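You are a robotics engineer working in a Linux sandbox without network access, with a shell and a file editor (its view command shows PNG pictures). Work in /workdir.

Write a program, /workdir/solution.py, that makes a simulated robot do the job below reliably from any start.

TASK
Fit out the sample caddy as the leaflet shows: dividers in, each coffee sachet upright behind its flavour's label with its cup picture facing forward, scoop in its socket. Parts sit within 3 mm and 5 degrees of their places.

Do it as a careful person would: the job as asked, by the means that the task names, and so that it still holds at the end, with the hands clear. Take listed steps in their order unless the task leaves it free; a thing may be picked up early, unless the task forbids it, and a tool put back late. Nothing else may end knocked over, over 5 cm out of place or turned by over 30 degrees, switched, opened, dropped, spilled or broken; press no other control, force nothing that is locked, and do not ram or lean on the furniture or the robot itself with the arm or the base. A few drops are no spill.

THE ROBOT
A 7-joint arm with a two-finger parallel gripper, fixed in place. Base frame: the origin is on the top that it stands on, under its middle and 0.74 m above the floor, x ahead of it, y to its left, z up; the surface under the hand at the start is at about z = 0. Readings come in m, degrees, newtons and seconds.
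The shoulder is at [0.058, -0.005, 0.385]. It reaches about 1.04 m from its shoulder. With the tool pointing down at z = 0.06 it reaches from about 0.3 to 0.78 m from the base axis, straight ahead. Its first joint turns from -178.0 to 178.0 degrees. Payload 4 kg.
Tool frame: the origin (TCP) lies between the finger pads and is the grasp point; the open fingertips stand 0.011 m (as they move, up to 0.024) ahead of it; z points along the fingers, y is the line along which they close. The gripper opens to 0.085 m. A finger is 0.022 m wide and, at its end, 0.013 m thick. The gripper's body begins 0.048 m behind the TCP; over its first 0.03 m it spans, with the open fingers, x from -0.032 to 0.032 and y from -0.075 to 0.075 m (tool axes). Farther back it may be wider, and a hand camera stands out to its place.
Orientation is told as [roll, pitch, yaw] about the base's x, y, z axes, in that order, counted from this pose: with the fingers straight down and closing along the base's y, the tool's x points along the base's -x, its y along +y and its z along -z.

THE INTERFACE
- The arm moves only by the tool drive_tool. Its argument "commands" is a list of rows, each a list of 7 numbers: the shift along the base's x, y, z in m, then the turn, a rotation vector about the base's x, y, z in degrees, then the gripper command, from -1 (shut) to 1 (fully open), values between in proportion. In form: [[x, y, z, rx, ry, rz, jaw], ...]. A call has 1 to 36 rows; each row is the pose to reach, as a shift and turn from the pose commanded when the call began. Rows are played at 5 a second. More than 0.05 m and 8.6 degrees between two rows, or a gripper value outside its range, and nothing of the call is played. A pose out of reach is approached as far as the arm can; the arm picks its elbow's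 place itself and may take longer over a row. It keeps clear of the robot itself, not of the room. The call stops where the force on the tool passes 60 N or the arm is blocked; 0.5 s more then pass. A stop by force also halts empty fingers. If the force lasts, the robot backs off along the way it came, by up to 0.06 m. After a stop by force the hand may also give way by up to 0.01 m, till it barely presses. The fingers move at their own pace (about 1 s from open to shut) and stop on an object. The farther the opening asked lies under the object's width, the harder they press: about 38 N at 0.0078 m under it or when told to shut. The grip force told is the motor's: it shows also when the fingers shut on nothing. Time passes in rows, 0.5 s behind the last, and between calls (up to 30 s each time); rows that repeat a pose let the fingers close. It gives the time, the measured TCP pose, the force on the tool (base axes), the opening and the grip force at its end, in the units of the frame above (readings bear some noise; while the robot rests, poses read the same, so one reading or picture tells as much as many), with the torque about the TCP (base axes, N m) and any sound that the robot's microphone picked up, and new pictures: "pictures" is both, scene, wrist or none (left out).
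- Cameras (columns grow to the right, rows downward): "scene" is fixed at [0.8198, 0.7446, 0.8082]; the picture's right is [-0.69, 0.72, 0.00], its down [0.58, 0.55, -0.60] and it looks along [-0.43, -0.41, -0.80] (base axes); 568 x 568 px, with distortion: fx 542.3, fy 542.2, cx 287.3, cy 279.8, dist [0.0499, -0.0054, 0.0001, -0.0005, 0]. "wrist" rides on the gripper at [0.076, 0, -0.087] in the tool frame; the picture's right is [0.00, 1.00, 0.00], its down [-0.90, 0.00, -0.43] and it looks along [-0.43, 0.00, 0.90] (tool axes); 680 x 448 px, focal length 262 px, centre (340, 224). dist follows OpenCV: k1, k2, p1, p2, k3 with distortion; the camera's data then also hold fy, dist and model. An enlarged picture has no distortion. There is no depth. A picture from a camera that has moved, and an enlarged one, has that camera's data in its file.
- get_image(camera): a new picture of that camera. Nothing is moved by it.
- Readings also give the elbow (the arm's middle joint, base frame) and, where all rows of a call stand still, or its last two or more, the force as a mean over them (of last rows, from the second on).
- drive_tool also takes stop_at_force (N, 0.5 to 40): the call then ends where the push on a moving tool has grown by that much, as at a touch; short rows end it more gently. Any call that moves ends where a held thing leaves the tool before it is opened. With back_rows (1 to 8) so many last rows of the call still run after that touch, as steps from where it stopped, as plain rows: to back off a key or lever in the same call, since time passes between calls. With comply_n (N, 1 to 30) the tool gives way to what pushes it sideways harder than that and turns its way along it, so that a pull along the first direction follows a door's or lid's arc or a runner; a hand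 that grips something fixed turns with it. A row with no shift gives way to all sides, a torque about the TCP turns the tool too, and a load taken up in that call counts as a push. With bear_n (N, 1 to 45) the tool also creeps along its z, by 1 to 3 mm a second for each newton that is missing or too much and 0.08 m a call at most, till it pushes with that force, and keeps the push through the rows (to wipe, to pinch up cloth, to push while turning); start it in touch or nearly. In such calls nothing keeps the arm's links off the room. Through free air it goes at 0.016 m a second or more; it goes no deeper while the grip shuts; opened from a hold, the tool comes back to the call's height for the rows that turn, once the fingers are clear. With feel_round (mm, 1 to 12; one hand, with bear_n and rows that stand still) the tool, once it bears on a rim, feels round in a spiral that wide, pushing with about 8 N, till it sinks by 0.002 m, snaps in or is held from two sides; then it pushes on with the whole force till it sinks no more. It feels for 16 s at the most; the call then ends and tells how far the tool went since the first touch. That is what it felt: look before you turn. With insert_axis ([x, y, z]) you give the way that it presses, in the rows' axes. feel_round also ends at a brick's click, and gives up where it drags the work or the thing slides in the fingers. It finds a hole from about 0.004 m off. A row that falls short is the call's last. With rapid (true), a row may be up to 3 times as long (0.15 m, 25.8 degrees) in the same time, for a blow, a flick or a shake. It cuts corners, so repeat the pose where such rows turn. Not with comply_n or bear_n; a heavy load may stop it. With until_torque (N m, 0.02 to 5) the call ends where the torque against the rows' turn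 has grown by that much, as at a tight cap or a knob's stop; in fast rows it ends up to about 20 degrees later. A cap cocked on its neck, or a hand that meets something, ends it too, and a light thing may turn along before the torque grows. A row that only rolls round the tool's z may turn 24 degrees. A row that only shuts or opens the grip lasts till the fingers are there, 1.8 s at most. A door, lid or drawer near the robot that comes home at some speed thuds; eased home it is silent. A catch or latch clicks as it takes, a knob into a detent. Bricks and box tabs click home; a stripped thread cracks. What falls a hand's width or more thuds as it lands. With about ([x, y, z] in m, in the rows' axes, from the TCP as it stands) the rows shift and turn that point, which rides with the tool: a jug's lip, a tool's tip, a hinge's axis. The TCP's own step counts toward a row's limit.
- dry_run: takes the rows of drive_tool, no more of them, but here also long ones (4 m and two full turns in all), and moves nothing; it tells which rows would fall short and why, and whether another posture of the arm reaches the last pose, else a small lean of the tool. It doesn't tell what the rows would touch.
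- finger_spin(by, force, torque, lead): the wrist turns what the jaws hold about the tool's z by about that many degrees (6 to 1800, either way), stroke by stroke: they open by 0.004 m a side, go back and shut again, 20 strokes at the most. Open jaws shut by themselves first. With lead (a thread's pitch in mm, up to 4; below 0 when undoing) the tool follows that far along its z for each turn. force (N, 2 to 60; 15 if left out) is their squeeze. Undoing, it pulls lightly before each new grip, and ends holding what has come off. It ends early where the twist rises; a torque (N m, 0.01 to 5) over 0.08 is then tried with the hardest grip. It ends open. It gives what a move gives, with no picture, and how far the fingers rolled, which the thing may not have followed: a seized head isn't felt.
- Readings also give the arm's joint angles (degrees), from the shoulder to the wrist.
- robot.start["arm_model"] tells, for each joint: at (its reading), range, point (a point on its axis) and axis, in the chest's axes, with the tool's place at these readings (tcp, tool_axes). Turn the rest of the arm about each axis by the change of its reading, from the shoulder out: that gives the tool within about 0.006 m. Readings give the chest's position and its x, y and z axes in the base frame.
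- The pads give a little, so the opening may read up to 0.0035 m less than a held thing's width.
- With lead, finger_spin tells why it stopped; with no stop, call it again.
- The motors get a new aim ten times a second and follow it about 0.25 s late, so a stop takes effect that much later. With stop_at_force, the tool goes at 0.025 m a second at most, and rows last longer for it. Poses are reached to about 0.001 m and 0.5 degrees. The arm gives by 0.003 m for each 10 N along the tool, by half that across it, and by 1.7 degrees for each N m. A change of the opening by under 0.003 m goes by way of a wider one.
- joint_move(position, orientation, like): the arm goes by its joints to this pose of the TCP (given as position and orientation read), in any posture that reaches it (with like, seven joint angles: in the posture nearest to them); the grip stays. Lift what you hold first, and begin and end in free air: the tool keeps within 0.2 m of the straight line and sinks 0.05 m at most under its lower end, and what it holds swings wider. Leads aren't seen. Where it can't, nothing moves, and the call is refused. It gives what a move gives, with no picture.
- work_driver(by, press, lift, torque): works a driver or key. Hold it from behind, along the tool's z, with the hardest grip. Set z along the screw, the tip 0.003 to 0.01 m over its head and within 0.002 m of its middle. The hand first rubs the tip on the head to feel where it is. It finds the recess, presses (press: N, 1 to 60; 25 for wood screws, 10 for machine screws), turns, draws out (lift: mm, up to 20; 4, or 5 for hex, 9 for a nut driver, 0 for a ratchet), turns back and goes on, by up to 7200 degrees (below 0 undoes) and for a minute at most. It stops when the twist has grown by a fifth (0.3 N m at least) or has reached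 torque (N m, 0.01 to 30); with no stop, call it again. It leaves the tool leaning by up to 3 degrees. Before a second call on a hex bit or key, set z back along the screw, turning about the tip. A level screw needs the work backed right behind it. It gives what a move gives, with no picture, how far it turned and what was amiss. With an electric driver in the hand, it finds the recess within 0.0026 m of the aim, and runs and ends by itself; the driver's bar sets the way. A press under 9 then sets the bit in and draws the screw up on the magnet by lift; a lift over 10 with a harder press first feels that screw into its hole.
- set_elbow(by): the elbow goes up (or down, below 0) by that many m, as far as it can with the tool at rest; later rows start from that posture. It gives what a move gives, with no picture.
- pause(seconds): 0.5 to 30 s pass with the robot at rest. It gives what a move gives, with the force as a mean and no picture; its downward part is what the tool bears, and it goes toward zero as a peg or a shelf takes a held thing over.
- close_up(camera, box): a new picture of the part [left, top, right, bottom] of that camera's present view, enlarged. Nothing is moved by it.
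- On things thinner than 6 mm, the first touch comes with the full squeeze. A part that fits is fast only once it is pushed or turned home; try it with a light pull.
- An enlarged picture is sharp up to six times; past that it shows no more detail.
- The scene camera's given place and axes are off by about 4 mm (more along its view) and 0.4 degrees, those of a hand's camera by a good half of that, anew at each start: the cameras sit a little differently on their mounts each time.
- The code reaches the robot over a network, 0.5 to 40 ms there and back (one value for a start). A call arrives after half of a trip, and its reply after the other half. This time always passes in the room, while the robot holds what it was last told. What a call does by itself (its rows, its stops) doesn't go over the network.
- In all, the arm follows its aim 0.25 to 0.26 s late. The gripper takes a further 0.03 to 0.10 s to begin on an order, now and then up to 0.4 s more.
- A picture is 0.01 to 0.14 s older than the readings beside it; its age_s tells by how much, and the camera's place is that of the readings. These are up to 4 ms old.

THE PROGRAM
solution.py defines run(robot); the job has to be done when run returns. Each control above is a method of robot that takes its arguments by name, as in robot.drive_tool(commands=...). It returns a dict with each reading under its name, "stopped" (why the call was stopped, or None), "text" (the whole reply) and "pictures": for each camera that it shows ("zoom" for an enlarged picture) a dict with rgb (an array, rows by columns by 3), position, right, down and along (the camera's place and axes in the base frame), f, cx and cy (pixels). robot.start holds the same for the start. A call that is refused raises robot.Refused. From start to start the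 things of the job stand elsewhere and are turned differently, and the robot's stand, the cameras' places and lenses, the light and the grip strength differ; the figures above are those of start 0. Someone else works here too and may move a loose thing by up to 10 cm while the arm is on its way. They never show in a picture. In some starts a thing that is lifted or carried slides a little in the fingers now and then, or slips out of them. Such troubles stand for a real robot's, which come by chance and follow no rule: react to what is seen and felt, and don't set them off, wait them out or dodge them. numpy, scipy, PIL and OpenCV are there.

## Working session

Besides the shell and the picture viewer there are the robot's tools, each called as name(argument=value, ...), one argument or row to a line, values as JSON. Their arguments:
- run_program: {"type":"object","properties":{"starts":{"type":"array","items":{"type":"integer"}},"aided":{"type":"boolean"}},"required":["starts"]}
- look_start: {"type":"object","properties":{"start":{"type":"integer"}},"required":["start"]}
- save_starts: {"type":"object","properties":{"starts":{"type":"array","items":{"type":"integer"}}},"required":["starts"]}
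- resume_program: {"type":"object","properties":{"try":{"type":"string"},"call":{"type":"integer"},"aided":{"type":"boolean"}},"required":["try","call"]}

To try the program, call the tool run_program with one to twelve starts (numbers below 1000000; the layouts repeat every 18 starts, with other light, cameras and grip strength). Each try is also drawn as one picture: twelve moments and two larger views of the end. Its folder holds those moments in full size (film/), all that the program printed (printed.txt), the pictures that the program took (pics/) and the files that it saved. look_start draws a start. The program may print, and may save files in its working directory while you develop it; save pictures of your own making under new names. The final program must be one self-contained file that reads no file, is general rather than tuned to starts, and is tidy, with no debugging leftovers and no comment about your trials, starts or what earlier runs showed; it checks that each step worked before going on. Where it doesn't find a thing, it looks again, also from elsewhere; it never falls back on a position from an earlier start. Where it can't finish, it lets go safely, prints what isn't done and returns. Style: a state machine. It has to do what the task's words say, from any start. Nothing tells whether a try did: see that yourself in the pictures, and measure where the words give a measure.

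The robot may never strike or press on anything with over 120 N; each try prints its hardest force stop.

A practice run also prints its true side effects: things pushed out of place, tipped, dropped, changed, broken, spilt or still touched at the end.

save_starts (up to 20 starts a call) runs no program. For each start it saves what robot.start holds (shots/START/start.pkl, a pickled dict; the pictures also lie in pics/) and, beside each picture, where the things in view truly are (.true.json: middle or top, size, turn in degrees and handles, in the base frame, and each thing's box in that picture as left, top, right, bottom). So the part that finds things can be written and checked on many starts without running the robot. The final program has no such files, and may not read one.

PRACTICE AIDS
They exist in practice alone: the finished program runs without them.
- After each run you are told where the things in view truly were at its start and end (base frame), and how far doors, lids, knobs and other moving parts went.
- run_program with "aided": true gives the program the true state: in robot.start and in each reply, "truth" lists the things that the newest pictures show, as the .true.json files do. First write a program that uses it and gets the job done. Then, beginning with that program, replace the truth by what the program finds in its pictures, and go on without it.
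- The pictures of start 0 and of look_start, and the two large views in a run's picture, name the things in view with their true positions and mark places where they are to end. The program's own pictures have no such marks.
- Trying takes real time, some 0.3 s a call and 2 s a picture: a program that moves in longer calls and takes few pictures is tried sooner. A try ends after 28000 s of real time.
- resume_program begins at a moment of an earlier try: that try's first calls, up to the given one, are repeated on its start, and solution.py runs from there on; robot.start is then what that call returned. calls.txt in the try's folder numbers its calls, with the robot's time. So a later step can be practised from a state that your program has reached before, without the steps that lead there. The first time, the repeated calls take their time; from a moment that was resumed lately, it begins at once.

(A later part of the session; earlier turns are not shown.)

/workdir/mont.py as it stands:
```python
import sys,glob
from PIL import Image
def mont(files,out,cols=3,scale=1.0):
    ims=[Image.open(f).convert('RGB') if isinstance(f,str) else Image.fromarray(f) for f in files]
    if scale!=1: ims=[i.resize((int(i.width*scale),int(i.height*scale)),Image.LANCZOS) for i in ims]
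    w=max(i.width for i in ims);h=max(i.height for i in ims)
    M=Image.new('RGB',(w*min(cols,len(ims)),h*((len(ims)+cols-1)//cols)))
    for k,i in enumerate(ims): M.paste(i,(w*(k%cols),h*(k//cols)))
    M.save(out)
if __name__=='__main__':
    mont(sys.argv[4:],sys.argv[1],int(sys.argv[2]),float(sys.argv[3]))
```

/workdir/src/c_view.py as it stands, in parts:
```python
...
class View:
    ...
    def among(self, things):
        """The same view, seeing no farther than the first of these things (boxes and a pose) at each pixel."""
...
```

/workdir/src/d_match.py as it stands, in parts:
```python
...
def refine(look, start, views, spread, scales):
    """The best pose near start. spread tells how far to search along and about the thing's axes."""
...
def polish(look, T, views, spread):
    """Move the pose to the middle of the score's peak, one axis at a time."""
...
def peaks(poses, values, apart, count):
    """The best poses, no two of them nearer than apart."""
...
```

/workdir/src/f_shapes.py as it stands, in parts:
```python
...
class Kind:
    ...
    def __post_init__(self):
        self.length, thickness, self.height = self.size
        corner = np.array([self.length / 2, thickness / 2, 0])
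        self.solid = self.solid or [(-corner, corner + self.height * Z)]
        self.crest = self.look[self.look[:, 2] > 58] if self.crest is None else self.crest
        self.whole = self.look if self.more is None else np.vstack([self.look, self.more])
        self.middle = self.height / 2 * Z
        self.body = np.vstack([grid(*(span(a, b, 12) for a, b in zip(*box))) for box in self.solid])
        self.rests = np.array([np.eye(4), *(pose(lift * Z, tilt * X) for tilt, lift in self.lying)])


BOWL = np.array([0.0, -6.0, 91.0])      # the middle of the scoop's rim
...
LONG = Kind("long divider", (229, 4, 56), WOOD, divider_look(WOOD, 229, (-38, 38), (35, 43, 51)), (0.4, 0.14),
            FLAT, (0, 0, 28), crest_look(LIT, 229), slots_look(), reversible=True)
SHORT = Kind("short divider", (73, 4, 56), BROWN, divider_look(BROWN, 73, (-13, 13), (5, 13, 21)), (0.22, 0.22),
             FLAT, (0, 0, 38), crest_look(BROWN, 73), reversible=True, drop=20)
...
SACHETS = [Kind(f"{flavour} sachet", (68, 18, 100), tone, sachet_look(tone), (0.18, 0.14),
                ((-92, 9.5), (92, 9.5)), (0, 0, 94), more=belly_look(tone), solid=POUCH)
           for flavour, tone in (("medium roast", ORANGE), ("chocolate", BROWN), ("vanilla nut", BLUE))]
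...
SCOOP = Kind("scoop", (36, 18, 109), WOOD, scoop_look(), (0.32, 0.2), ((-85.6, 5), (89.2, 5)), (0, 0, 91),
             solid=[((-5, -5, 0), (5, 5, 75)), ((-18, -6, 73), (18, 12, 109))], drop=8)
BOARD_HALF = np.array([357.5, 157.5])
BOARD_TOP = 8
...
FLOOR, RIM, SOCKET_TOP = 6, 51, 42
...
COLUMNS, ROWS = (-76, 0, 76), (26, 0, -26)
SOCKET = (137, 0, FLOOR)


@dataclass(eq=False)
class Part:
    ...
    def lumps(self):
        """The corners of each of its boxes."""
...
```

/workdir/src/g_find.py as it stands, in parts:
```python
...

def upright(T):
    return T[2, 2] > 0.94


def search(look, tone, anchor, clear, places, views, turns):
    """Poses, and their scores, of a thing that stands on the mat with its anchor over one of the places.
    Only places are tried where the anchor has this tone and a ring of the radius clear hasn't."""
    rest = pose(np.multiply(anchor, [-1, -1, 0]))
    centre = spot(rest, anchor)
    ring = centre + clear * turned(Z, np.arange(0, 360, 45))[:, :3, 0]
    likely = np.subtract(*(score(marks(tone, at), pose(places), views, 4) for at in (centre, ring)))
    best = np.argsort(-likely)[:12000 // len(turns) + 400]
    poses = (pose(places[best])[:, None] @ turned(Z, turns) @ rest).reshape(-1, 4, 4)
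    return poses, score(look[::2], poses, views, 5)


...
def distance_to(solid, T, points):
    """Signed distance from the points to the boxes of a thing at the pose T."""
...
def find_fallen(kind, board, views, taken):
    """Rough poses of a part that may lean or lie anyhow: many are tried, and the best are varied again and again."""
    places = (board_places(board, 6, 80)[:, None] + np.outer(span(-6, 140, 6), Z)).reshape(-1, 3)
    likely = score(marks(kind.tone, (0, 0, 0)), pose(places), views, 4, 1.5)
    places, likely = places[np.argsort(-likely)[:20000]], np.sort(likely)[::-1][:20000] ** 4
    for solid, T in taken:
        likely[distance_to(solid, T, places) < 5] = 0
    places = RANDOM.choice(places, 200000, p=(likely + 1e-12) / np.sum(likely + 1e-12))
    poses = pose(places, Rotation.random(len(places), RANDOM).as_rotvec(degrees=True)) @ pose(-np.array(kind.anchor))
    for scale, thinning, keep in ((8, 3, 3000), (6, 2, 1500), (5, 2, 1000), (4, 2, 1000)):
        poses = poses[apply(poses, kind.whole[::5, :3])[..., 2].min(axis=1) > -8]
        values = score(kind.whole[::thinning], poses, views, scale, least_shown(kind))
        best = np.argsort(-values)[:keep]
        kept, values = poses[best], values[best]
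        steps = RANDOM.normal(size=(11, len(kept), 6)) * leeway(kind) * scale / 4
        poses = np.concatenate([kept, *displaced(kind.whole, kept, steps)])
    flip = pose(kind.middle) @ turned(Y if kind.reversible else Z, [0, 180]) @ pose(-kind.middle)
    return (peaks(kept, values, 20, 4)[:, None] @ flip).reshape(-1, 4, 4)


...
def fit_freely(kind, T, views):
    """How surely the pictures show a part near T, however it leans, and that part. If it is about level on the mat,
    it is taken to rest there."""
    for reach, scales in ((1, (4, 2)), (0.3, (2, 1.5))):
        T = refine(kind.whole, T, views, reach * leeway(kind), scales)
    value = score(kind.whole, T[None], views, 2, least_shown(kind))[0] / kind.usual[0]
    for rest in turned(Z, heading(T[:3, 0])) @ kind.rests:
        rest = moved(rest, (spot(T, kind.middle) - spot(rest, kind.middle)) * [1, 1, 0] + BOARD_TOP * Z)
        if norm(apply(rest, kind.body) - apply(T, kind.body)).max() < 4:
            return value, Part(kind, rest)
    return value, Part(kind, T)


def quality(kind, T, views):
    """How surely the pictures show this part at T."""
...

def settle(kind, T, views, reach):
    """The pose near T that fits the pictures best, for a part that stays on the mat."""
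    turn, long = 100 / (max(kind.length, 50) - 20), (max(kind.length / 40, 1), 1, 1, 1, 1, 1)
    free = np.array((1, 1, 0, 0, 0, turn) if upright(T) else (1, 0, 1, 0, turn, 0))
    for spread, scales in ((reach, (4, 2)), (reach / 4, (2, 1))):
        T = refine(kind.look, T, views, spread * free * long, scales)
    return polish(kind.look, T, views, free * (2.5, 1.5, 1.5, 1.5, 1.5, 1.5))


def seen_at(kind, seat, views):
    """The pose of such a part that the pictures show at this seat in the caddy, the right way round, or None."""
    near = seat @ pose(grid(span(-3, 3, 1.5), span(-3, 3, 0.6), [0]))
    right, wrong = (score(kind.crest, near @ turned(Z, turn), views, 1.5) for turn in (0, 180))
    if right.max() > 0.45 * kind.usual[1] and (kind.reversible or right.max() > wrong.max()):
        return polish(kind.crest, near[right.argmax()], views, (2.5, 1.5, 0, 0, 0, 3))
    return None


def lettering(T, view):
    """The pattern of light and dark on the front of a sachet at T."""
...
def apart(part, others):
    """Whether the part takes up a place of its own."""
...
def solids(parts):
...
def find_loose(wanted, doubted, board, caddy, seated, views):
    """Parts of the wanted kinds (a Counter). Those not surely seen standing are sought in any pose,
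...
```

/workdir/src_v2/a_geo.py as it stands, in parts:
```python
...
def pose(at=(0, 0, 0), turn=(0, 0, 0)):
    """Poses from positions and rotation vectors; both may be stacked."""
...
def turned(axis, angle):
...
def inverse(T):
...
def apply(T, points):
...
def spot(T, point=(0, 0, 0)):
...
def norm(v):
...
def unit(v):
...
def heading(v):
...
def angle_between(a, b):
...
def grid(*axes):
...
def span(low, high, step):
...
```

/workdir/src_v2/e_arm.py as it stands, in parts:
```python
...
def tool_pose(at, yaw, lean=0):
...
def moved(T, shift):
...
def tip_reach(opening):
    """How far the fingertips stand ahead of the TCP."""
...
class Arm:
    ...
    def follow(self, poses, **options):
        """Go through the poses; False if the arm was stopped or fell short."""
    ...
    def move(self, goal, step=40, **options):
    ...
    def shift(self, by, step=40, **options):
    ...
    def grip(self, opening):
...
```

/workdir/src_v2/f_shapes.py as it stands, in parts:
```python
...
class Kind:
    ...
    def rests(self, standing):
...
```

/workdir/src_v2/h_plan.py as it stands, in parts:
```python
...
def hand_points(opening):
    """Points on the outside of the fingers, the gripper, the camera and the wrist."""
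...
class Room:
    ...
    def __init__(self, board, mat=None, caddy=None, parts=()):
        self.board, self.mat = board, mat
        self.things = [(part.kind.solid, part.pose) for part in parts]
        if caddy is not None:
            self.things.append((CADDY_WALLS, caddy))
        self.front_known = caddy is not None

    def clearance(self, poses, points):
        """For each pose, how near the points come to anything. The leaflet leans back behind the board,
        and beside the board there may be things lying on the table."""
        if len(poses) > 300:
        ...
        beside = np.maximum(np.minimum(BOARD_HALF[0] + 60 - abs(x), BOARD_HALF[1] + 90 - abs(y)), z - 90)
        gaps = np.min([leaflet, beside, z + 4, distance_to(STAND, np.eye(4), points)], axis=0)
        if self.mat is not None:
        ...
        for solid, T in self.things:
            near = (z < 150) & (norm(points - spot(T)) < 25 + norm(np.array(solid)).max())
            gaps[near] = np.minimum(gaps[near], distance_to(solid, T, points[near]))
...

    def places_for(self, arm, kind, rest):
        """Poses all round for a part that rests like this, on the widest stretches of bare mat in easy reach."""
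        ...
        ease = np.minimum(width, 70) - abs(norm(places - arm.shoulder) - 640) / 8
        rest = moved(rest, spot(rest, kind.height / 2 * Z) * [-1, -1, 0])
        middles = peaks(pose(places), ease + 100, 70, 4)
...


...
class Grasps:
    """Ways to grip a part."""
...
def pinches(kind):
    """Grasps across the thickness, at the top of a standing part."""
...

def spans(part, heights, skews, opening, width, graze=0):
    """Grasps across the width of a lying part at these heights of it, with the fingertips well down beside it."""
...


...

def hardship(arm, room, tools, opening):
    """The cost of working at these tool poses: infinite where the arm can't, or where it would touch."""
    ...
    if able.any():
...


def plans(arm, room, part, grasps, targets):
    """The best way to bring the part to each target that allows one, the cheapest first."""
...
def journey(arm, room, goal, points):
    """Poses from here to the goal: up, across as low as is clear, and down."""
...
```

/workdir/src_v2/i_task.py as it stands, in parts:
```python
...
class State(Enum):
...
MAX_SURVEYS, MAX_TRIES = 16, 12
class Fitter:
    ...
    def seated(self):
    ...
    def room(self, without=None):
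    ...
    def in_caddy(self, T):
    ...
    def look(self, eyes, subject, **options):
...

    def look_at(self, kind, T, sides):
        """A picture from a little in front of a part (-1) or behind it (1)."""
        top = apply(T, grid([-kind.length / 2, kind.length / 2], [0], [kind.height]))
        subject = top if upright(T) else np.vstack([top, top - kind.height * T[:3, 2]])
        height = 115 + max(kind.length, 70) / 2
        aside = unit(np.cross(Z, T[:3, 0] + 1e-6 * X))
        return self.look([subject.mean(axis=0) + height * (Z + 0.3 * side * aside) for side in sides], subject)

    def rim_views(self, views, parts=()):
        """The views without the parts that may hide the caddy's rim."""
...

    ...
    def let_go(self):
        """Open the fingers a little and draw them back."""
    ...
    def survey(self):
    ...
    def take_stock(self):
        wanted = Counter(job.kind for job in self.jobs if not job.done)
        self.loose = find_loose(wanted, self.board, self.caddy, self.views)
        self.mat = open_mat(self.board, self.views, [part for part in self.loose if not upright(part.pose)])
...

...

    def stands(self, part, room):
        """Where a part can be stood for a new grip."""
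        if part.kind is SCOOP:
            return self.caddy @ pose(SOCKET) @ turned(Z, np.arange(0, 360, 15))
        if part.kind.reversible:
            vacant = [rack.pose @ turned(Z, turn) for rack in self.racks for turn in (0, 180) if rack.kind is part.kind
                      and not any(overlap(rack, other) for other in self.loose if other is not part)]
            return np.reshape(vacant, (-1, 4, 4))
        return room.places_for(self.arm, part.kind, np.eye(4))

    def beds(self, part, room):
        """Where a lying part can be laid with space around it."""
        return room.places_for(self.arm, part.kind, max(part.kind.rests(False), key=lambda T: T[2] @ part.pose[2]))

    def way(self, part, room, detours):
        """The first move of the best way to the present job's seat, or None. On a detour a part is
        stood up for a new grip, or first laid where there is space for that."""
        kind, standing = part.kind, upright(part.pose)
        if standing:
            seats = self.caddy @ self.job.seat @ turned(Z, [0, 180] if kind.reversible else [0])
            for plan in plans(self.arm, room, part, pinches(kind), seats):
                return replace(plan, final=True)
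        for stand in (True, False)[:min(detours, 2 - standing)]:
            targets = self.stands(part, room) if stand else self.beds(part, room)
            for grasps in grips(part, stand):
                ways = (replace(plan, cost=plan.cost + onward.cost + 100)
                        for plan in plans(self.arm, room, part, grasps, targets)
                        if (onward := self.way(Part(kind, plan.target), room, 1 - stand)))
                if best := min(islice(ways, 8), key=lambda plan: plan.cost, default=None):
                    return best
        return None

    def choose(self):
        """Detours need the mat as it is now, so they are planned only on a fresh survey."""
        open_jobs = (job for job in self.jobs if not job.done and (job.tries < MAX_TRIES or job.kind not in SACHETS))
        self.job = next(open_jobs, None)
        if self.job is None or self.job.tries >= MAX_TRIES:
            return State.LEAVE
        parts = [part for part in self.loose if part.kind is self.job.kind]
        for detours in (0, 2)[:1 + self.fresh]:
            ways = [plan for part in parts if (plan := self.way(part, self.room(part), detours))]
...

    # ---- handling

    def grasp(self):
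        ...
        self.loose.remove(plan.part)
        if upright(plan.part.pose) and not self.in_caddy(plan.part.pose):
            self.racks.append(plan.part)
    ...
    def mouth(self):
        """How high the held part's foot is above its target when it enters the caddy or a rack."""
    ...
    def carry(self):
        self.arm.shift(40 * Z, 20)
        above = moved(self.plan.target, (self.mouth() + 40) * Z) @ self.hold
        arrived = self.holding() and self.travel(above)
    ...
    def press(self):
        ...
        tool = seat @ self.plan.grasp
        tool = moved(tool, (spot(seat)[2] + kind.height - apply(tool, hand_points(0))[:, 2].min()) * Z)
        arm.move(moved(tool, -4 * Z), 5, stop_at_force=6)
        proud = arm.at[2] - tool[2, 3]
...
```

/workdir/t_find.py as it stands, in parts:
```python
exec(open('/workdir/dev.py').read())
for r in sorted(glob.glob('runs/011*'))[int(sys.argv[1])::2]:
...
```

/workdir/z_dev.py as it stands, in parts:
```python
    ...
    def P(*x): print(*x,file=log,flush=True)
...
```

```bash
cd /workdir && python3 - <<'EOF'
def sub(p,a,b,n=1):
    s=open(p).read(); assert s.count(a)>=1,(p,a); open(p,'w').write(s.replace(a,b) if n==0 else s.replace(a,b,n))
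p='src/g_find.py'
sub(p,'''    return T[2, 2] > 0.94
''','''    return T[2, 2] > 0.94


def askew(part):
    """Whether the part neither stands nor lies as it would on level ground."""
    return norm(part.kind.rests[:, 2, :3] - part.pose[2, :3]).min() > 0.01
''')
p='src/h_plan.py'
sub(p,'''        self.things = [(part.kind.solid, part.pose) for part in parts]
''','''        self.things = solids(parts)
''')
sub(p,'''        gaps = np.min([leaflet, beside, z + 4, distance_to''','''        ground = np.clip(np.maximum(abs(x) - BOARD_HALF[0], abs(y) - BOARD_HALF[1]), z + 4, z + 4 + BOARD_TOP)
        gaps = np.min([leaflet, beside, ground, distance_to''')
sub(p,"near = (z < 150) & (","near = (z < 250) & (")
sub(p,"spot(rest, kind.height / 2 * Z)","spot(rest, kind.middle)")
s=open(p).read()
a=s.index('def spans('); b=s.index('def hardship(')
s=s[:a]+'''def spans(part, heights, skews, opening, width, frame=np.eye(4), graze=0):
    """Grasps across the width of a fallen part at these heights of it, with the fingertips well down beside it.
    Width and height are those of the given frame in the part."""
    T, tip = part.pose @ frame, tip_reach(width)
    up = np.sign(T[2, 1])
    height, skew, yaw, lean, ground = grid(heights, skews, [-90, 90], span(-60, 60, 7.5), [0, BOARD_TOP]).T
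    touch = np.outer(11 * np.clip(lean / 45, -1, 1), X) + tip * Z
    tools = pose(np.outer(height, Z), -90 * up * X) @ tool_pose((0, 0, 0), yaw + skew, lean) @ pose(-touch)
    lowest = (up * apply(tools, grid([-11, 11], [0], [tip]))[..., 1]).min(axis=1)
    depth = np.minimum(apply(T, np.outer(height, Z))[:, 2] - ground, 3 + part.kind.size[1] / 3)
    tools = frame @ moved(tools, np.outer(-up * (lowest + depth), Y))
    free = distance_to(part.kind.solid, np.eye(4), apply(tools, hand_points(width + 2))).min(axis=1) > -graze
    costs = abs(lean) / 4 + abs(skew) / 8 + abs(height - np.mean(heights)) / 8 + 3 * (9 - depth)
    return Grasps(tools[free & (depth > 1)], costs[free & (depth > 1)], opening, width)


def grips(part, standing_up):
    """The sets of grasps for a part, the surest first."""
    kind = part.kind
    if upright(part.pose):
        return [pinches(kind)]
    if kind is SCOOP:
        by_bowl = [] if standing_up else [spans(part, BOWL[2:], span(-40, 40, 10), 50, 36, graze=7)]
        return [spans(part, span(6, 60, 3), [0], 22, 10), *by_bowl]
    if kind is LONG:
        return [pinches(kind), spans(part, span(-75, 75, 15), [0], 72, 56, pose(kind.middle, 90 * Y))]
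    return [pinches(kind), spans(part, (24, 34, 44), [0], 85, kind.length)]


'''+s[b:]
open(p,'w').write(s)
EOF
```

```text
(no output)
```

```bash
cd /workdir && python3 - <<'EOF'
def sub(p,a,b,n=1):
    s=open(p).read(); assert s.count(a)>=1,(p,a); open(p,'w').write(s.replace(a,b) if n==0 else s.replace(a,b,n))
def between(p,a,b,new):
    s=open(p).read(); i=s.index(a); j=s.index(b,i); open(p,'w').write(s[:i]+new+s[j:])
p='src/g_find.py'
between(p,'def upright(T):','def search(','''def upright(T, within=20):
    return angle_between(T[:3, 2], Z) < within


''')
between(p,'def settle(','def seen_at(','''def settle(kind, T, views, reach):
    """The pose near T that fits the pictures best, for a part that stands."""
    free = np.array((1, 1, 0, 0, 0, 100 / (max(kind.length, 50) - 20)))
    for spread, scales in ((reach, (4, 2)), (reach / 4, (2, 1))):
        T = refine(kind.look, T, views, spread * free * (max(kind.length / 40, 1), 1, 1, 1, 1, 1), scales)
    return polish(kind.look, T, views, free * (2.5, 1.5, 1.5, 1.5, 1.5, 1.5))


''')
sub(p,'''    flip = pose(kind.middle) @ turned(Y if kind.reversible else Z, [0, 180]) @ pose(-kind.middle)
    return (peaks(kept, values, 20, 4)[:, None] @ flip).reshape(-1, 4, 4)
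''','''    return (peaks(kept, values, 20, 4)[:, None] @ kind.lookalikes).reshape(-1, 4, 4)
''')
p='src/f_shapes.py'
sub(p,'''        self.body = np''','''        self.lookalikes = pose(self.middle) @ turned(Y if self.reversible else Z, [0, 180]) @ pose(-self.middle)
        self.body = np''')
p='src/h_plan.py'
between(p,'    if upright(part.pose):\n        return [pinches','def hardship(','''    if upright(part.pose):
        return [pinches(kind)]
    if kind is SCOOP:
        by_bowl = [] if standing_up else [spans(part, BOWL[2:], span(-40, 40, 10), 50, 36, graze=7)]
        return [spans(part, span(6, 60, 3), [0], 22, 10), pinches(kind), *by_bowl]
    if kind is LONG:
        return [pinches(kind), spans(part, span(-75, 75, 15), [0], 72, 56, pose(kind.middle, 90 * Y))]
    return [pinches(kind), spans(part, (24, 34, 44), [0], 85, kind.length)]


''')
p='src/i_task.py'
between(p,'    def look_at(','    def rim_views(','''    def look_at(self, kind, T, sides):
        """A picture from a little in front of a standing part (-1) or behind it (1)."""
        top = apply(T, grid([-kind.length / 2, kind.length / 2], [0], [kind.height]))
        height = 115 + max(kind.length, 70) / 2
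        return self.look([top.mean(axis=0) + height * (Z + 0.3 * side * T[:3, 1]) for side in sides], top)

''')
sub(p,'''        self.loose = find_loose(wanted, self.board, self.caddy, self.views)''','''        self.loose = find_loose(wanted, self.job and self.job.kind, self.board, self.caddy, self.seated(), self.views)''')
between(p,'    def stands(','    # ---- handling','''    def stands(self, part, room):
        """Where a part can be stood for a new grip. A fallen long divider can be gripped only by its top and
        its foot, so it is stood on end, leaning against the back of the caddy."""
        if part.kind is SCOOP:
            return self.caddy @ pose(SOCKET) @ turned(Z, np.arange(0, 360, 15))
        if part.kind in SACHETS:
            return room.places_for(self.arm, part.kind, np.eye(4))
        if upright(part.pose, 45):
            vacant = [rack.pose @ turned(Z, turn) for rack in self.racks for turn in (0, 180)
                      if rack.kind is part.kind and apart(rack, [other for other in self.loose if other is not part])]
            return np.reshape(vacant, (-1, 4, 4))
        return self.caddy @ ON_END if part.kind is LONG else []

    def beds(self, part, room):
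        """Where a fallen part can be laid with space around it."""
        return room.places_for(self.arm, part.kind, max(part.kind.rests[1:], key=lambda T: T[2] @ part.pose[2]))

    def way(self, part, room, detours):
        """The first move of the best way to the present job's seat, or None. On a detour a part is
        stood up for a new grip, or first laid where there is space for that."""
        kind = part.kind
        seats = self.caddy @ self.job.seat @ turned(Z, [0, 180] if kind.reversible else [0])
        for grasps in grips(part, True) if kind is SHORT else [pinches(kind)]:
            for plan in plans(self.arm, room, part, grasps, seats):
                return replace(plan, final=True)
        for stand in (True, False)[:min(detours, 2 - upright(part.pose))]:
            targets = self.stands(part, room) if stand else self.beds(part, room)
            for grasps in grips(part, stand):
                ways = (replace(plan, cost=plan.cost + onward.cost + 100)
                        for plan in plans(self.arm, room, part, grasps, targets)
                        if (onward := self.way(Part(kind, plan.target), room, 1 - stand)))
                if best := min(islice(ways, 8), key=lambda plan: plan.cost, default=None):
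                    return best
        return None

    def due(self):
        """The steps that may come next. Among the sachets the order is free, and one that can't be done is left out."""
        jobs = [job for job in self.jobs if not job.done]
        sachets = [job for job in jobs if job.kind in SACHETS and job.tries < MAX_TRIES]
        others = [job for job in jobs if job.kind not in SACHETS][:1]
        return sachets if sachets and jobs[0].kind in SACHETS else [job for job in others if job.tries < MAX_TRIES]

    def choose(self):
        """Fallen parts come first. Detours need the mat as it is now, so they are planned only on a fresh survey."""
        fallen = [part for part in self.loose if not upright(part.pose, 1) or self.in_caddy(part.pose)]
        for parts, detours in ((fallen, 2 * self.fresh), (self.loose, 0), (self.loose * self.fresh, 2)):
            for job in self.due():
                self.job = job
                ways = [self.way(part, self.room(part), detours) for part in parts if part.kind is job.kind]
                if any(ways):
                    self.plan = min(filter(None, ways), key=lambda plan: plan.cost)
                    job.tries += 1
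                    return State.AIM
        for job in self.due():
            job.tries += 4 * self.fresh
        return State.SURVEY if self.due() else State.LEAVE

    def look_down_on(self, part):
        """The pose of a standing part as seen from close by, or None."""
        views = []
        for sides in ((-1, 1), (1, -1)):
            views.append(self.look_at(part.kind, part.pose, sides))
            found = settle(part.kind, part.pose, views, 2)
            if quality(part.kind, found, views) > 0.4:
                if part.kind in SACHETS and unit(spot(inverse(found), views[-1].eye) - 80 * Z)[1] < -0.15:
                    self.patterns[part.kind] = lettering(found, views[-1])
                return found
        return None

    def look_round(self, part):
        """The pose of a fallen part as seen from four sides, or None."""
        corners, kind = np.vstack(part.lumps()), part.kind
        sides = turned(Z, heading(self.board[:3, 0]) + np.arange(0, 360, 90))[:, :3, 0]
        eyes = corners.mean(axis=0) + (150 + max(kind.size) / 2) * (Z + 0.35 * sides)
        views = [self.look([eye], corners).among(self.room(part).things) for eye in eyes]
        value, found = max((fit_freely(kind, T, views) for T in part.pose @ kind.lookalikes), key=lambda fit: fit[0])
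        return found.pose if value > 0.6 else None

    def aim(self):
        part = self.plan.part
        self.arm.opening = self.plan.opening
        found = self.look_down_on(part) if upright(part.pose, 1) else self.look_round(part)
        if found is None:
            return State.SURVEY
        part.pose = found
        self.plan = self.way(part, self.room(part), 2)
        return State.GRASP if self.plan else State.CHOOSE

''')
sub(p,'''        if upright(plan.part.pose) and not self.in_caddy(plan.part.pose):''','''        if upright(plan.part.pose, 1) and not self.in_caddy(plan.part.pose):''')
sub(p,'''        self.arm.shift(40 * Z, 20)
        above =''','''        if not self.arm.shift(40 * Z, 20, stop_at_force=15) and self.arm.force[2] < -8:
            self.let_go()
            return State.SURVEY
        above =''')
sub(p,'''        tool = moved(tool, (spot(seat)[2] + kind.height - apply(tool, hand_points(0))[:, 2].min()) * Z)
''','''        tips = apply(tool, hand_points(0))
        tool = moved(tool, spot(seat, kind.height * Z) - tips[tips[:, 2] < tips[:, 2].min() + 0.5].mean(axis=0))
        arm.move(moved(tool, 35 * Z), 10, stop_at_force=6)
''')
p='src/f_shapes.py'
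sub(p,'''SOCKET = (137, 0, FLOOR)
''','''SOCKET = (137, 0, FLOOR)
ON_END = np.array([pose((x, 52, 0), 5 * X) @ pose(LONG.length / 2 * Z, facing * Z) @ turned(Y, end) @ pose(-LONG.middle)
                   for x in (-60, 0, 60) for facing in (0, 180) for end in (-90, 90)])
''')
EOF
cat > z_drop2.py <<'EOF'
def inject(f,P):
    carry=f.carry; arm=f.arm; rng=np.random.default_rng(int(abs(arm.at[0])*10)+SEED); ts=f.take_stock; todo=[]; st={}
    def t():
        if not st:
            st[0]=1; J=f.jobs; drop,skip=PICK(rng,J); todo.extend(drop)
            for j in skip: j.tries=99
        new=ts(); tr=f.robot.get_image(camera='scene').get('truth') or []
        for p in f.loose:
            if not upright(p.pose,1) or f.in_caddy(p.pose): P('   FALLEN',p.kind.name,spot(inverse(f.board)@p.pose,p.kind.middle).round(),'tilt',round(angle_between(p.pose[:3,2],Z)))
        P('   TRUE',[(t['name'][:5],spot(inverse(f.board),1000*np.array(t['centre'])).round().astype(int).tolist(),t['tilt']) for t in tr if t['tilt']>3 and 'leaflet' not in t['name']])
        return new
    def c():
        if f.job not in todo or not f.plan.final: return carry()
        todo.remove(f.job); k=f.job.kind
        arm.shift(rng.uniform(25,45)*Z+rng.normal(0,3,3),20)
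        if rng.random()<LATE:
            goal=moved(f.plan.target,(f.mouth()+25)*Z+rng.normal(0,2.5,3))@f.hold
            path=journey(arm,f.room(),goal,np.vstack([hand_points(4),apply(inverse(f.hold),k.body)]))
            arm.follow(path[:max(1,int(len(path)*rng.uniform(.1,.7)))])
        else: arm.shift(f.plan.part.pose[:3,1]*rng.choice([-1,1])*rng.uniform(6,14)+8*Z)
        P('   DROP',k.name,spot(inverse(f.board)@arm.pose@inverse(f.hold)).round())
        arm.grip(arm.width+12); f.let_go(); return State.SURVEY
    f.carry=c; f.take_stock=t
EOF
cat > z_mode.py <<'EOF'
SEED=0; LATE=0.3
def PICK(rng,J): return [J[rng.integers(2)],J[2+rng.integers(2)]], J[4:]
EOF
./build.sh src/[a-i]_*.py z_drop2.py z_mode.py z_dev.py; python3 - <<'EOF'
import re
exec(open('/workdir/dev.py').read().replace("src/","/workdir/src/"))
for T in ON_END[:4]: P=apply(T,LONG.body); print(P.min(0),P.max(0), P[abs(P[:,2]-51)<5][:,1].min())
EOF
```

```text
1621 /workdir/solution.pyTraceback (most recent call last):
  File "<stdin>", line 3, in <module>
    return umr_minimum(a, axis, None, out, keepdims, initial, where)
ValueError: zero-size array to reduction operation minimum which has no identity
```

```bash
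cd /workdir && python3 - <<'EOF'
exec(open('/workdir/dev.py').read())
for T in ON_END[:4]: P=apply(T,LONG.body); print(P.min(0),P.max(0), P[abs(P[:,2]-51)<7][:,1].min())
EOF
cat > lg.sh <<'EOF'
#!/bin/bash
# usage: lg.sh RUN [from] -> compact log
tail -n +${2:-1} /workdir/runs/$1/log.txt | grep -v "^SURVEY>MEASURE\|^MEASURE>TAKE\|^LOCATE>" | sed 's/^\(TAKE_STOCK>CHOOSE[^|]*\)|.*/\1/; s/  */ /g' | cut -c1-190
EOF
chmod +x lg.sh
```

```text
[-88.    30.05  -0.17] [-32.    53.99 228.3 ] 45.01794433151308
[-88.    30.05  -0.17] [-32.    53.99 228.3 ] 45.01794433151308
[-88.    30.05  -0.17] [-32.    53.99 228.3 ] 45.01794433151308
[-88.    30.05  -0.17] [-32.    53.99 228.3 ] 45.01794433151308
```

run_program(
  starts=[110,111,112,113],
  aided=true,
)

```text
start 110: the program ran to its end; ended at 382 s after 186 calls; force stops 0; side effects: none; picture: runs/030_start110/film.png
truly, at the start (base frame, m): long divider middle [0.295, 0.44, 0.036], turned 90.0 degrees; long divider middle [0.245, 0.44, 0.036], turned 90.0 degrees; short divider middle [0.43, 0.135, 0.036], turned -180.0 degrees; short divider middle [0.29, 0.135, 0.036], turned -180.0 degrees; medium roast sachet middle [0.25, 0.235, 0.058], turned 90.0 degrees; medium roast sachet middle [0.415, 0.655, 0.058], turned 90.0 degrees; medium roast sachet middle [0.415, 0.235, 0.058], turned -90.0 degrees; chocolate sachet middle [0.47, 0.235, 0.058], turned 90.0 degrees; chocolate sachet middle [0.36, 0.655, 0.058], turned -90.0 degrees; chocolate sachet middle [0.305, 0.235, 0.058], turned 90.0 degrees; vanilla nut sachet middle [0.36, 0.235, 0.058], turned 90.0 degrees; vanilla nut sachet middle [0.305, 0.655, 0.058], turned 90.0 degrees; vanilla nut sachet middle [0.47, 0.655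, 0.058], turned 90.0 degrees; coffee scoop middle [0.407, 0.75, 0.063], turned 90.0 degrees; caddy leaflet middle [-0.003, 0.546, 0.133], turned 95.0 degrees; caddy board middle [0.36, 0.44, 0.019], turned 90.0 degrees
truly, at the end (base frame, m): long divider middle [0.422, 0.436, 0.042], turned 90.0 degrees; long divider middle [0.448, 0.436, 0.042], turned 90.0 degrees; short divider middle [0.435, 0.473, 0.042], turned 180.0 degrees; short divider middle [0.435, 0.397, 0.042], turned 180.0 degrees; medium roast sachet middle [0.25, 0.235, 0.058], turned 90.0 degrees; medium roast sachet middle [0.415, 0.655, 0.058], turned 90.0 degrees; medium roast sachet middle [0.415, 0.235, 0.058], turned -90.0 degrees; chocolate sachet middle [0.47, 0.235, 0.058], turned 90.0 degrees; chocolate sachet middle [0.36, 0.655, 0.058], turned -90.0 degrees; chocolate sachet middle [0.305, 0.235, 0.058], turned 90.0 degrees; vanilla nut sachet middle [0.36, 0.235, 0.058], turned 90.0 degrees; vanilla nut sachet middle [0.305, 0.655, 0.058], turned 90.0 degrees; vanilla nut sachet middle [0.47, 0.655, 0.058], turned 90.0 degrees; coffee scoop middle [0.407, 0.75, 0.063], turned 90.0 degrees; sample caddy middle [0.435, 0.451, 0.034], turned 90.0 degrees; caddy board middle [0.36, 0.44, 0.019], turned 90.0 degrees

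start 111: the program ran to its end; ended at 657 s after 290 calls; force stops 0; side effects: none; picture: runs/030_start111/film.png
truly, at the start (base frame, m): long divider middle [0.41, 0.295, 0.036], turned 180.0 degrees; long divider middle [0.41, 0.245, 0.036], turned 180.0 degrees; short divider middle [0.715, 0.43, 0.036], turned -90.0 degrees; short divider middle [0.715, 0.29, 0.036], turned -90.0 degrees; medium roast sachet middle [0.615, 0.25, 0.058], turned 180.0 degrees; medium roast sachet middle [0.195, 0.415, 0.058], turned 180.0 degrees; medium roast sachet middle [0.615, 0.415, 0.058], turned 0.0 degrees; chocolate sachet middle [0.615, 0.47, 0.058], turned 180.0 degrees; chocolate sachet middle [0.195, 0.36, 0.058], turned 0.0 degrees; chocolate sachet middle [0.615, 0.305, 0.058], turned 180.0 degrees; vanilla nut sachet middle [0.615, 0.36, 0.058], turned 180.0 degrees; vanilla nut sachet middle [0.195, 0.305, 0.058], turned 180.0 degrees; vanilla nut sachet middle [0.195, 0.47, 0.058], turned 180.0 degrees; coffee scoop middle [0.1, 0.407, 0.063], turned 180.0 degrees; sample caddy middle [0.399, 0.435, 0.034], turned 180.0 degrees; caddy board middle [0.41, 0.36, 0.019], turned 180.0 degrees
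truly, at the end (base frame, m): long divider middle [0.416, 0.422, 0.042], turned 180.0 degrees; long divider middle [0.416, 0.448, 0.042], turned 180.0 degrees; short divider middle [0.453, 0.435, 0.042], turned -90.0 degrees; short divider middle [0.758, 0.29, 0.01], turned -90.0 degrees; medium roast sachet middle [0.615, 0.25, 0.058], turned 180.0 degrees; medium roast sachet middle [0.195, 0.415, 0.058], turned 180.0 degrees; medium roast sachet middle [0.615, 0.415, 0.058], turned 0.0 degrees; chocolate sachet middle [0.615, 0.47, 0.058], turned 180.0 degrees; chocolate sachet middle [0.195, 0.36, 0.058], turned 0.0 degrees; chocolate sachet middle [0.615, 0.305, 0.058], turned 180.0 degrees; vanilla nut sachet middle [0.615, 0.36, 0.058], turned 180.0 degrees; vanilla nut sachet middle [0.195, 0.305, 0.058], turned 180.0 degrees; vanilla nut sachet middle [0.195, 0.47, 0.058], turned 180.0 degrees; coffee scoop middle [0.1, 0.407, 0.063], turned 180.0 degrees; sample caddy middle [0.399, 0.435, 0.034], turned 180.0 degrees; caddy board middle [0.41, 0.36, 0.019], turned 180.0 degrees

start 112: the program ran to its end; ended at 506 s after 235 calls; force stops 0; side effects: none; picture: runs/030_start112/film.png
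truly, at the start (base frame, m): long divider middle [0.36, 0.295, 0.036], turned 180.0 degrees; long divider middle [0.36, 0.245, 0.036], turned 180.0 degrees; short divider middle [0.665, 0.43, 0.036], turned -90.0 degrees; short divider middle [0.665, 0.29, 0.036], turned -90.0 degrees; medium roast sachet middle [0.565, 0.25, 0.058], turned 180.0 degrees; medium roast sachet middle [0.145, 0.415, 0.058], turned 180.0 degrees; medium roast sachet middle [0.565, 0.415, 0.058], turned 0.0 degrees; chocolate sachet middle [0.565, 0.47, 0.058], turned 180.0 degrees; chocolate sachet middle [0.145, 0.36, 0.058], turned 0.0 degrees; chocolate sachet middle [0.565, 0.305, 0.058], turned 180.0 degrees; vanilla nut sachet middle [0.565, 0.36, 0.058], turned 180.0 degrees; vanilla nut sachet middle [0.145, 0.305, 0.058], turned 180.0 degrees; vanilla nut sachet middle [0.145, 0.47, 0.058], turned 180.0 degrees; coffee scoop middle [0.05, 0.407, 0.063], turned 180.0 degrees; sample caddy middle [0.349, 0.435, 0.034], turned 180.0 degrees; burp cloth middle [-0.123, 0.392, 0.019]
truly, at the end (base frame, m): long divider middle [0.364, 0.423, 0.042], turned 180.0 degrees; long divider middle [0.365, 0.448, 0.042], turned 180.0 degrees; short divider middle [0.326, 0.436, 0.042], turned 90.0 degrees; short divider middle [0.402, 0.436, 0.042], turned -90.0 degrees; medium roast sachet middle [0.565, 0.25, 0.058], turned 180.0 degrees; medium roast sachet middle [0.145, 0.415, 0.058], turned 180.0 degrees; medium roast sachet middle [0.565, 0.415, 0.058], turned 0.0 degrees; chocolate sachet middle [0.565, 0.47, 0.058], turned 180.0 degrees; chocolate sachet middle [0.145, 0.36, 0.058], turned 0.0 degrees; chocolate sachet middle [0.565, 0.305, 0.058], turned 180.0 degrees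; vanilla nut sachet middle [0.565, 0.36, 0.058], turned 180.0 degrees; vanilla nut sachet middle [0.145, 0.305, 0.058], turned 180.0 degrees; vanilla nut sachet middle [0.145, 0.47, 0.058], turned 180.0 degrees; coffee scoop middle [0.05, 0.407, 0.063], turned 180.0 degrees; sample caddy middle [0.349, 0.435, 0.034], turned 180.0 degrees; caddy board middle [0.36, 0.36, 0.019], turned 180.0 degrees

start 113: the program ran to its end; ended at 523 s after 243 calls; force stops 0; side effects: none; picture: runs/030_start113/film.png
truly, at the start (base frame, m): long divider middle [0.36, 0.295, 0.036], turned 180.0 degrees; long divider middle [0.36, 0.245, 0.036], turned 180.0 degrees; short divider middle [0.665, 0.43, 0.036], turned -90.0 degrees; short divider middle [0.665, 0.29, 0.036], turned -90.0 degrees; medium roast sachet middle [0.565, 0.25, 0.058], turned 180.0 degrees; medium roast sachet middle [0.145, 0.415, 0.058], turned 180.0 degrees; medium roast sachet middle [0.565, 0.415, 0.058], turned 0.0 degrees; chocolate sachet middle [0.565, 0.47, 0.058], turned 180.0 degrees; chocolate sachet middle [0.145, 0.36, 0.058], turned 0.0 degrees; chocolate sachet middle [0.565, 0.305, 0.058], turned 180.0 degrees; vanilla nut sachet middle [0.565, 0.36, 0.058], turned 180.0 degrees; vanilla nut sachet middle [0.145, 0.305, 0.058], turned 180.0 degrees; vanilla nut sachet middle [0.145, 0.47, 0.058], turned 180.0 degrees; coffee scoop middle [0.077, 0.429, 0.017], turned -174.0 degrees; sample caddy middle [0.349, 0.435, 0.034], turned 180.0 degrees; caddy board middle [0.36, 0.36, 0.019], turned 180.0 degrees
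truly, at the end (base frame, m): long divider middle [0.365, 0.422, 0.042], turned -180.0 degrees; long divider middle [0.365, 0.448, 0.042], turned -180.0 degrees; short divider middle [0.327, 0.435, 0.042], turned 90.0 degrees; short divider middle [0.404, 0.436, 0.042], turned -90.0 degrees; medium roast sachet middle [0.565, 0.25, 0.058], turned 180.0 degrees; medium roast sachet middle [0.145, 0.415, 0.058], turned 180.0 degrees; medium roast sachet middle [0.565, 0.415, 0.058], turned 0.0 degrees; chocolate sachet middle [0.565, 0.47, 0.058], turned 180.0 degrees; chocolate sachet middle [0.145, 0.36, 0.058], turned 0.0 degrees; chocolate sachet middle [0.565, 0.305, 0.058], turned 180.0 degrees; vanilla nut sachet middle [0.565, 0.36, 0.058], turned 180.0 degrees; vanilla nut sachet middle [0.145, 0.305, 0.058], turned 180.0 degrees; vanilla nut sachet middle [0.145, 0.47, 0.058], turned 180.0 degrees; coffee scoop middle [0.077, 0.429, 0.017], turned -174.0 degrees; sample caddy middle [0.35, 0.435, 0.034], turned -180.0 degrees; caddy board middle [0.36, 0.36, 0.019], turned 180.0 degrees
```

```bash
cd /workdir; for s in 110 111 112 113; do echo == $s; ./lg.sh 030_start$s | grep -A14 "DROP" | grep -v "^RELEASE\|^GRASP>CARRY\|^CARRY>INSERT\|^INSERT>REL\|^--"; tail -1 runs/030_start$s/log.txt | cut -c1-60; done
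```

```text
== 110
 DROP long divider [-0. 75. 35.]
CARRY>SURVEY #36 t80 cpu0 w 25.8 [ 72. 43. 14. 96. -15. 42. 40.]
 TRUE []
TAKE_STOCK>CHOOSE #60 t114 cpu95 
CHOOSE>AIM #60 t114 cpu0 long divider back grooves
AIM>GRASP #62 t148 cpu0 [-0.1 77.5 0. -0.1 0. ] moved [ 0. 0.7 -0.1] true-est [0.9 0.2 0. ] 0.0 0 lean 0 cost 2
 low [ 0.7 -0.1 0.2] aim [0.1 0.1] end 0 calls 5 F [ 0.4 -0. 0. ] 
CHECK>CHOOSE #82 t180 cpu0 true-est [1.4 0.1 0. ] -0.1 0
CHOOSE>AIM #82 t180 cpu0 long divider front grooves
AIM>GRASP #84 t182 cpu0 [ -0.6 114.4 0. -0. 0. ] moved [ 0.3 -0.3 -0.1] true-est [0.4 0.3 0. ] -0.0 0 lean 0 cost 2
 DROP short divider [-320. -71. 36.]
CARRY>SURVEY #136 t274 cpu0 w 25.8 [ 18. 43. 5. 100. -9. 52. -7.]
 TRUE []
TAKE_STOCK>CHOOSE #160 t309 cpu30 
CHOOSE>AIM #160 t309 cpu0 short divider right slots
AIM>GRASP #162 t343 cpu1 [-320.2 -69.4 -0. -90.1 0. ] moved [ 0.3 0.9 -0.6] true-est [0.1 0.3 0. ] 0.0 0 lean 18 cost 14
 low [ 0.7 -0.5 14.2] aim [ 0. -0.] end 0 calls 3 F [-0.6 -0.6 0.5] 
PRESS>CHECK #180 t376 cpu0
CHECK>CHOOSE #182 t379 cpu0 true-est [ 0.1 -0.3 0. ] -0.1 0
CHOOSE>LEAVE #182 t379 cpu0 short divider right slots
LEAVE>DONE #183 t381 cpu0
FINAL 1.0/0 1.0/0 0.0/1 0.0/0 BAD-124.3/180 BAD-209.2/0 BAD-
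== 111
 DROP long divider [-3. 34. 54.]
CARRY>SURVEY #36 t92 cpu0 w 26.0 [ 68. 48. 45. 96. -41. 56. -7.]
 FALLEN long divider [ 3. -115. 22.] tilt 4
 TRUE []
TAKE_STOCK>CHOOSE #61 t138 cpu112 
CHOOSE>AIM #61 t138 cpu0 long divider back grooves
AIM>SURVEY #69 t180 cpu2 [ 3.4 -112.7 -6.1 0.1 4.4] moved [ 0. -0. 0.] true-est [ -4.3 148.7 -5.1] -0.1 0 lean 4 cost 5
 TRUE []
TAKE_STOCK>CHOOSE #93 t217 cpu130 
CHOOSE>AIM #93 t217 cpu0 long divider back grooves
AIM>GRASP #95 t251 cpu0 [ -2.7 32.9 0. 179.8 0. ] moved [ 0.3 0.1 -0.1] true-est [-0.4 -1.4 0. ] 0.3 0 lean 0 cost 2
 low [ 0.2 -0.7 -0.2] aim [-0.4 0.5] end 0 calls 11 F [-0.1 0.1 0.5] 
 DROP short divider [-314. 70. 54.]
CARRY>SURVEY #164 t350 cpu0 w 26.2 [ 0. 78. -64. 40. 47. 74. 57.]
 FALLEN short divider [-98. -93. 15.] tilt 97
 TRUE [('short', [-348, 71, 2], 90)]
TAKE_STOCK>CHOOSE #188 t381 cpu86 
CHOOSE>AIM #188 t381 cpu0 short divider left slots
AIM>GRASP #190 t415 cpu0 [-305.1 -70.1 0. -90. 0. ] moved [ 0.4 0. -0.5] true-est [-0.7 -0.1 0. ] 0.0 0 lean 27 cost 75
 low [ 0.1 -0.5 14. ] aim [0.2 0.3] end 0 calls 6 F [-0.5 -0.4 0.8] 
PRESS>CHECK #211 t451 cpu0
CHECK>CHOOSE #213 t454 cpu0 true-est [1. 0.2 0. ] -0.0 0
CHOOSE>SURVEY #213 t454 cpu0 short divider right slots
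FINAL 1.0/0 1.0/0 0.0/0 BAD-76.0/0 BAD-124.3/180 BAD-209.2/0
== 112
 DROP long divider [-3. 48. 70.]
CARRY>SURVEY #63 t125 cpu0 w 26.2 [ 67. 50. 50. 94. -45. 72. -2.]
 FALLEN short divider [-302. -71. 28.] tilt 9
 FALLEN short divider [-101. -76. 2.] tilt 72
 TRUE []
TAKE_STOCK>CHOOSE #88 t166 cpu126 
CHOOSE>AIM #88 t166 cpu0 long divider front grooves
AIM>GRASP #90 t200 cpu1 [ -0. 43.8 0. -179.9 0. ] moved [ 0.1 -0.3 0. ] true-est [ 0.2 -0.6 0. ] -0.1 0 lean 6 cost 32
CARRY>SURVEY #97 t213 cpu0 w 10.3 [ 76. 52. 55. 104. -52. 60. 2.]
 TRUE []
TAKE_STOCK>CHOOSE #122 t254 cpu64 
CHOOSE>AIM #122 t254 cpu0 long divider front grooves
AIM>GRASP #124 t288 cpu1 [ 0.9 43.4 0. 179.9 0. ] moved [-0.2 -0.3 0. ] true-est [ 0.8 -0.6 0. ] 0.3 0 lean 6 cost 6
 DROP short divider [-315. -68. 50.]
CARRY>SURVEY #180 t380 cpu0 w 25.9 [ 15. 71. -36. 41. 17. 62. -122.]
 TRUE []
TAKE_STOCK>CHOOSE #204 t422 cpu88 
CHOOSE>AIM #204 t422 cpu0 short divider right slots
AIM>GRASP #206 t456 cpu0 [-317.3 -67.2 0. -90.4 0. ] moved [ 1. -0. -0.3] true-est [-0.9 -0.5 0. ] 0.5 0 lean 24 cost 17
 low [ 0.7 0.1 15. ] aim [0. 0.] end 0 calls 7 F [0.4 0.2 0.8] 
PRESS>CHECK #229 t499 cpu0
CHECK>CHOOSE #231 t502 cpu0 true-est [-0.5 -0.2 0. ] -0.0 0
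CHOOSE>LEAVE #231 t502 cpu0 short divider right slots
LEAVE>DONE #232 t504 cpu0
FINAL 1.4/0 0.0/0 1.4/0 1.4/0 BAD-124.3/180 BAD-209.2/0 BAD-
== 113
 DROP long divider [-10. 14. 68.]
CARRY>SURVEY #64 t133 cpu0 w 25.9 [ 59. 42. 26. 94. -27. 58. -21.]
 FALLEN scoop [-62. -35. 5.] tilt 92
 TRUE [('coffe', [285, -69, 9], 90)]
TAKE_STOCK>CHOOSE #89 t175 cpu98 
CHOOSE>AIM #89 t175 cpu0 long divider front grooves
AIM>GRASP #91 t209 cpu1 [ -8.4 16. 0. -179.8 0. ] moved [-0.1 0.1 -0. ] true-est [-0.1 0.7 0. ] -0.1 0 lean 3 cost 4
 low [ 1.2 0.8 40.4] aim [0.2 0.4] end 1 calls 4 F [-1.6 0. 2.2] 
 low [-2.5 1.3 42.6] aim [-1.8 0.4] end -1 calls 3 F [3. 0.5 1. ] 
 low [ 0.2 0.9 -0.1] aim [0.2 0.4] end 0 calls 4 F [-0.6 0. 1. ] 
CHECK>CHOOSE #122 t255 cpu0 true-est [-0.2 -0.4 0. ] -0.1 0
 DROP short divider [-318. -69. 48.]
CARRY>SURVEY #189 t398 cpu0 w 26.0 [ 16. 71. -33. 42. 14. 61. -122.]
 FALLEN scoop [284. -67. 7.] tilt 89
 TRUE [('coffe', [284, -69, 9], 90)]
TAKE_STOCK>CHOOSE #213 t441 cpu132 
CHOOSE>AIM #213 t441 cpu0 short divider right slots
AIM>GRASP #215 t474 cpu0 [-319.1 -69.7 0. -90.1 0. ] moved [ 0.6 -1.2 0.2] true-est [-0.2 1.8 0. ] -0.8 0 lean 24 cost 17
 low [-1.4 -0.8 14.6] aim [ 0. -0.] end 0 calls 6 F [ 0.1 -0.4 0.2] 
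PRESS>CHECK #237 t516 cpu0
CHECK>CHOOSE #239 t520 cpu0 true-est [-0.4 -0.6 0. ] -0.1 0
CHOOSE>LEAVE #239 t520 cpu0 short divider right slots
FINAL 1.0/0 1.0/0 1.0/0 1.0/0 BAD-123.3/180 BAD-208.2/0 BAD-
```

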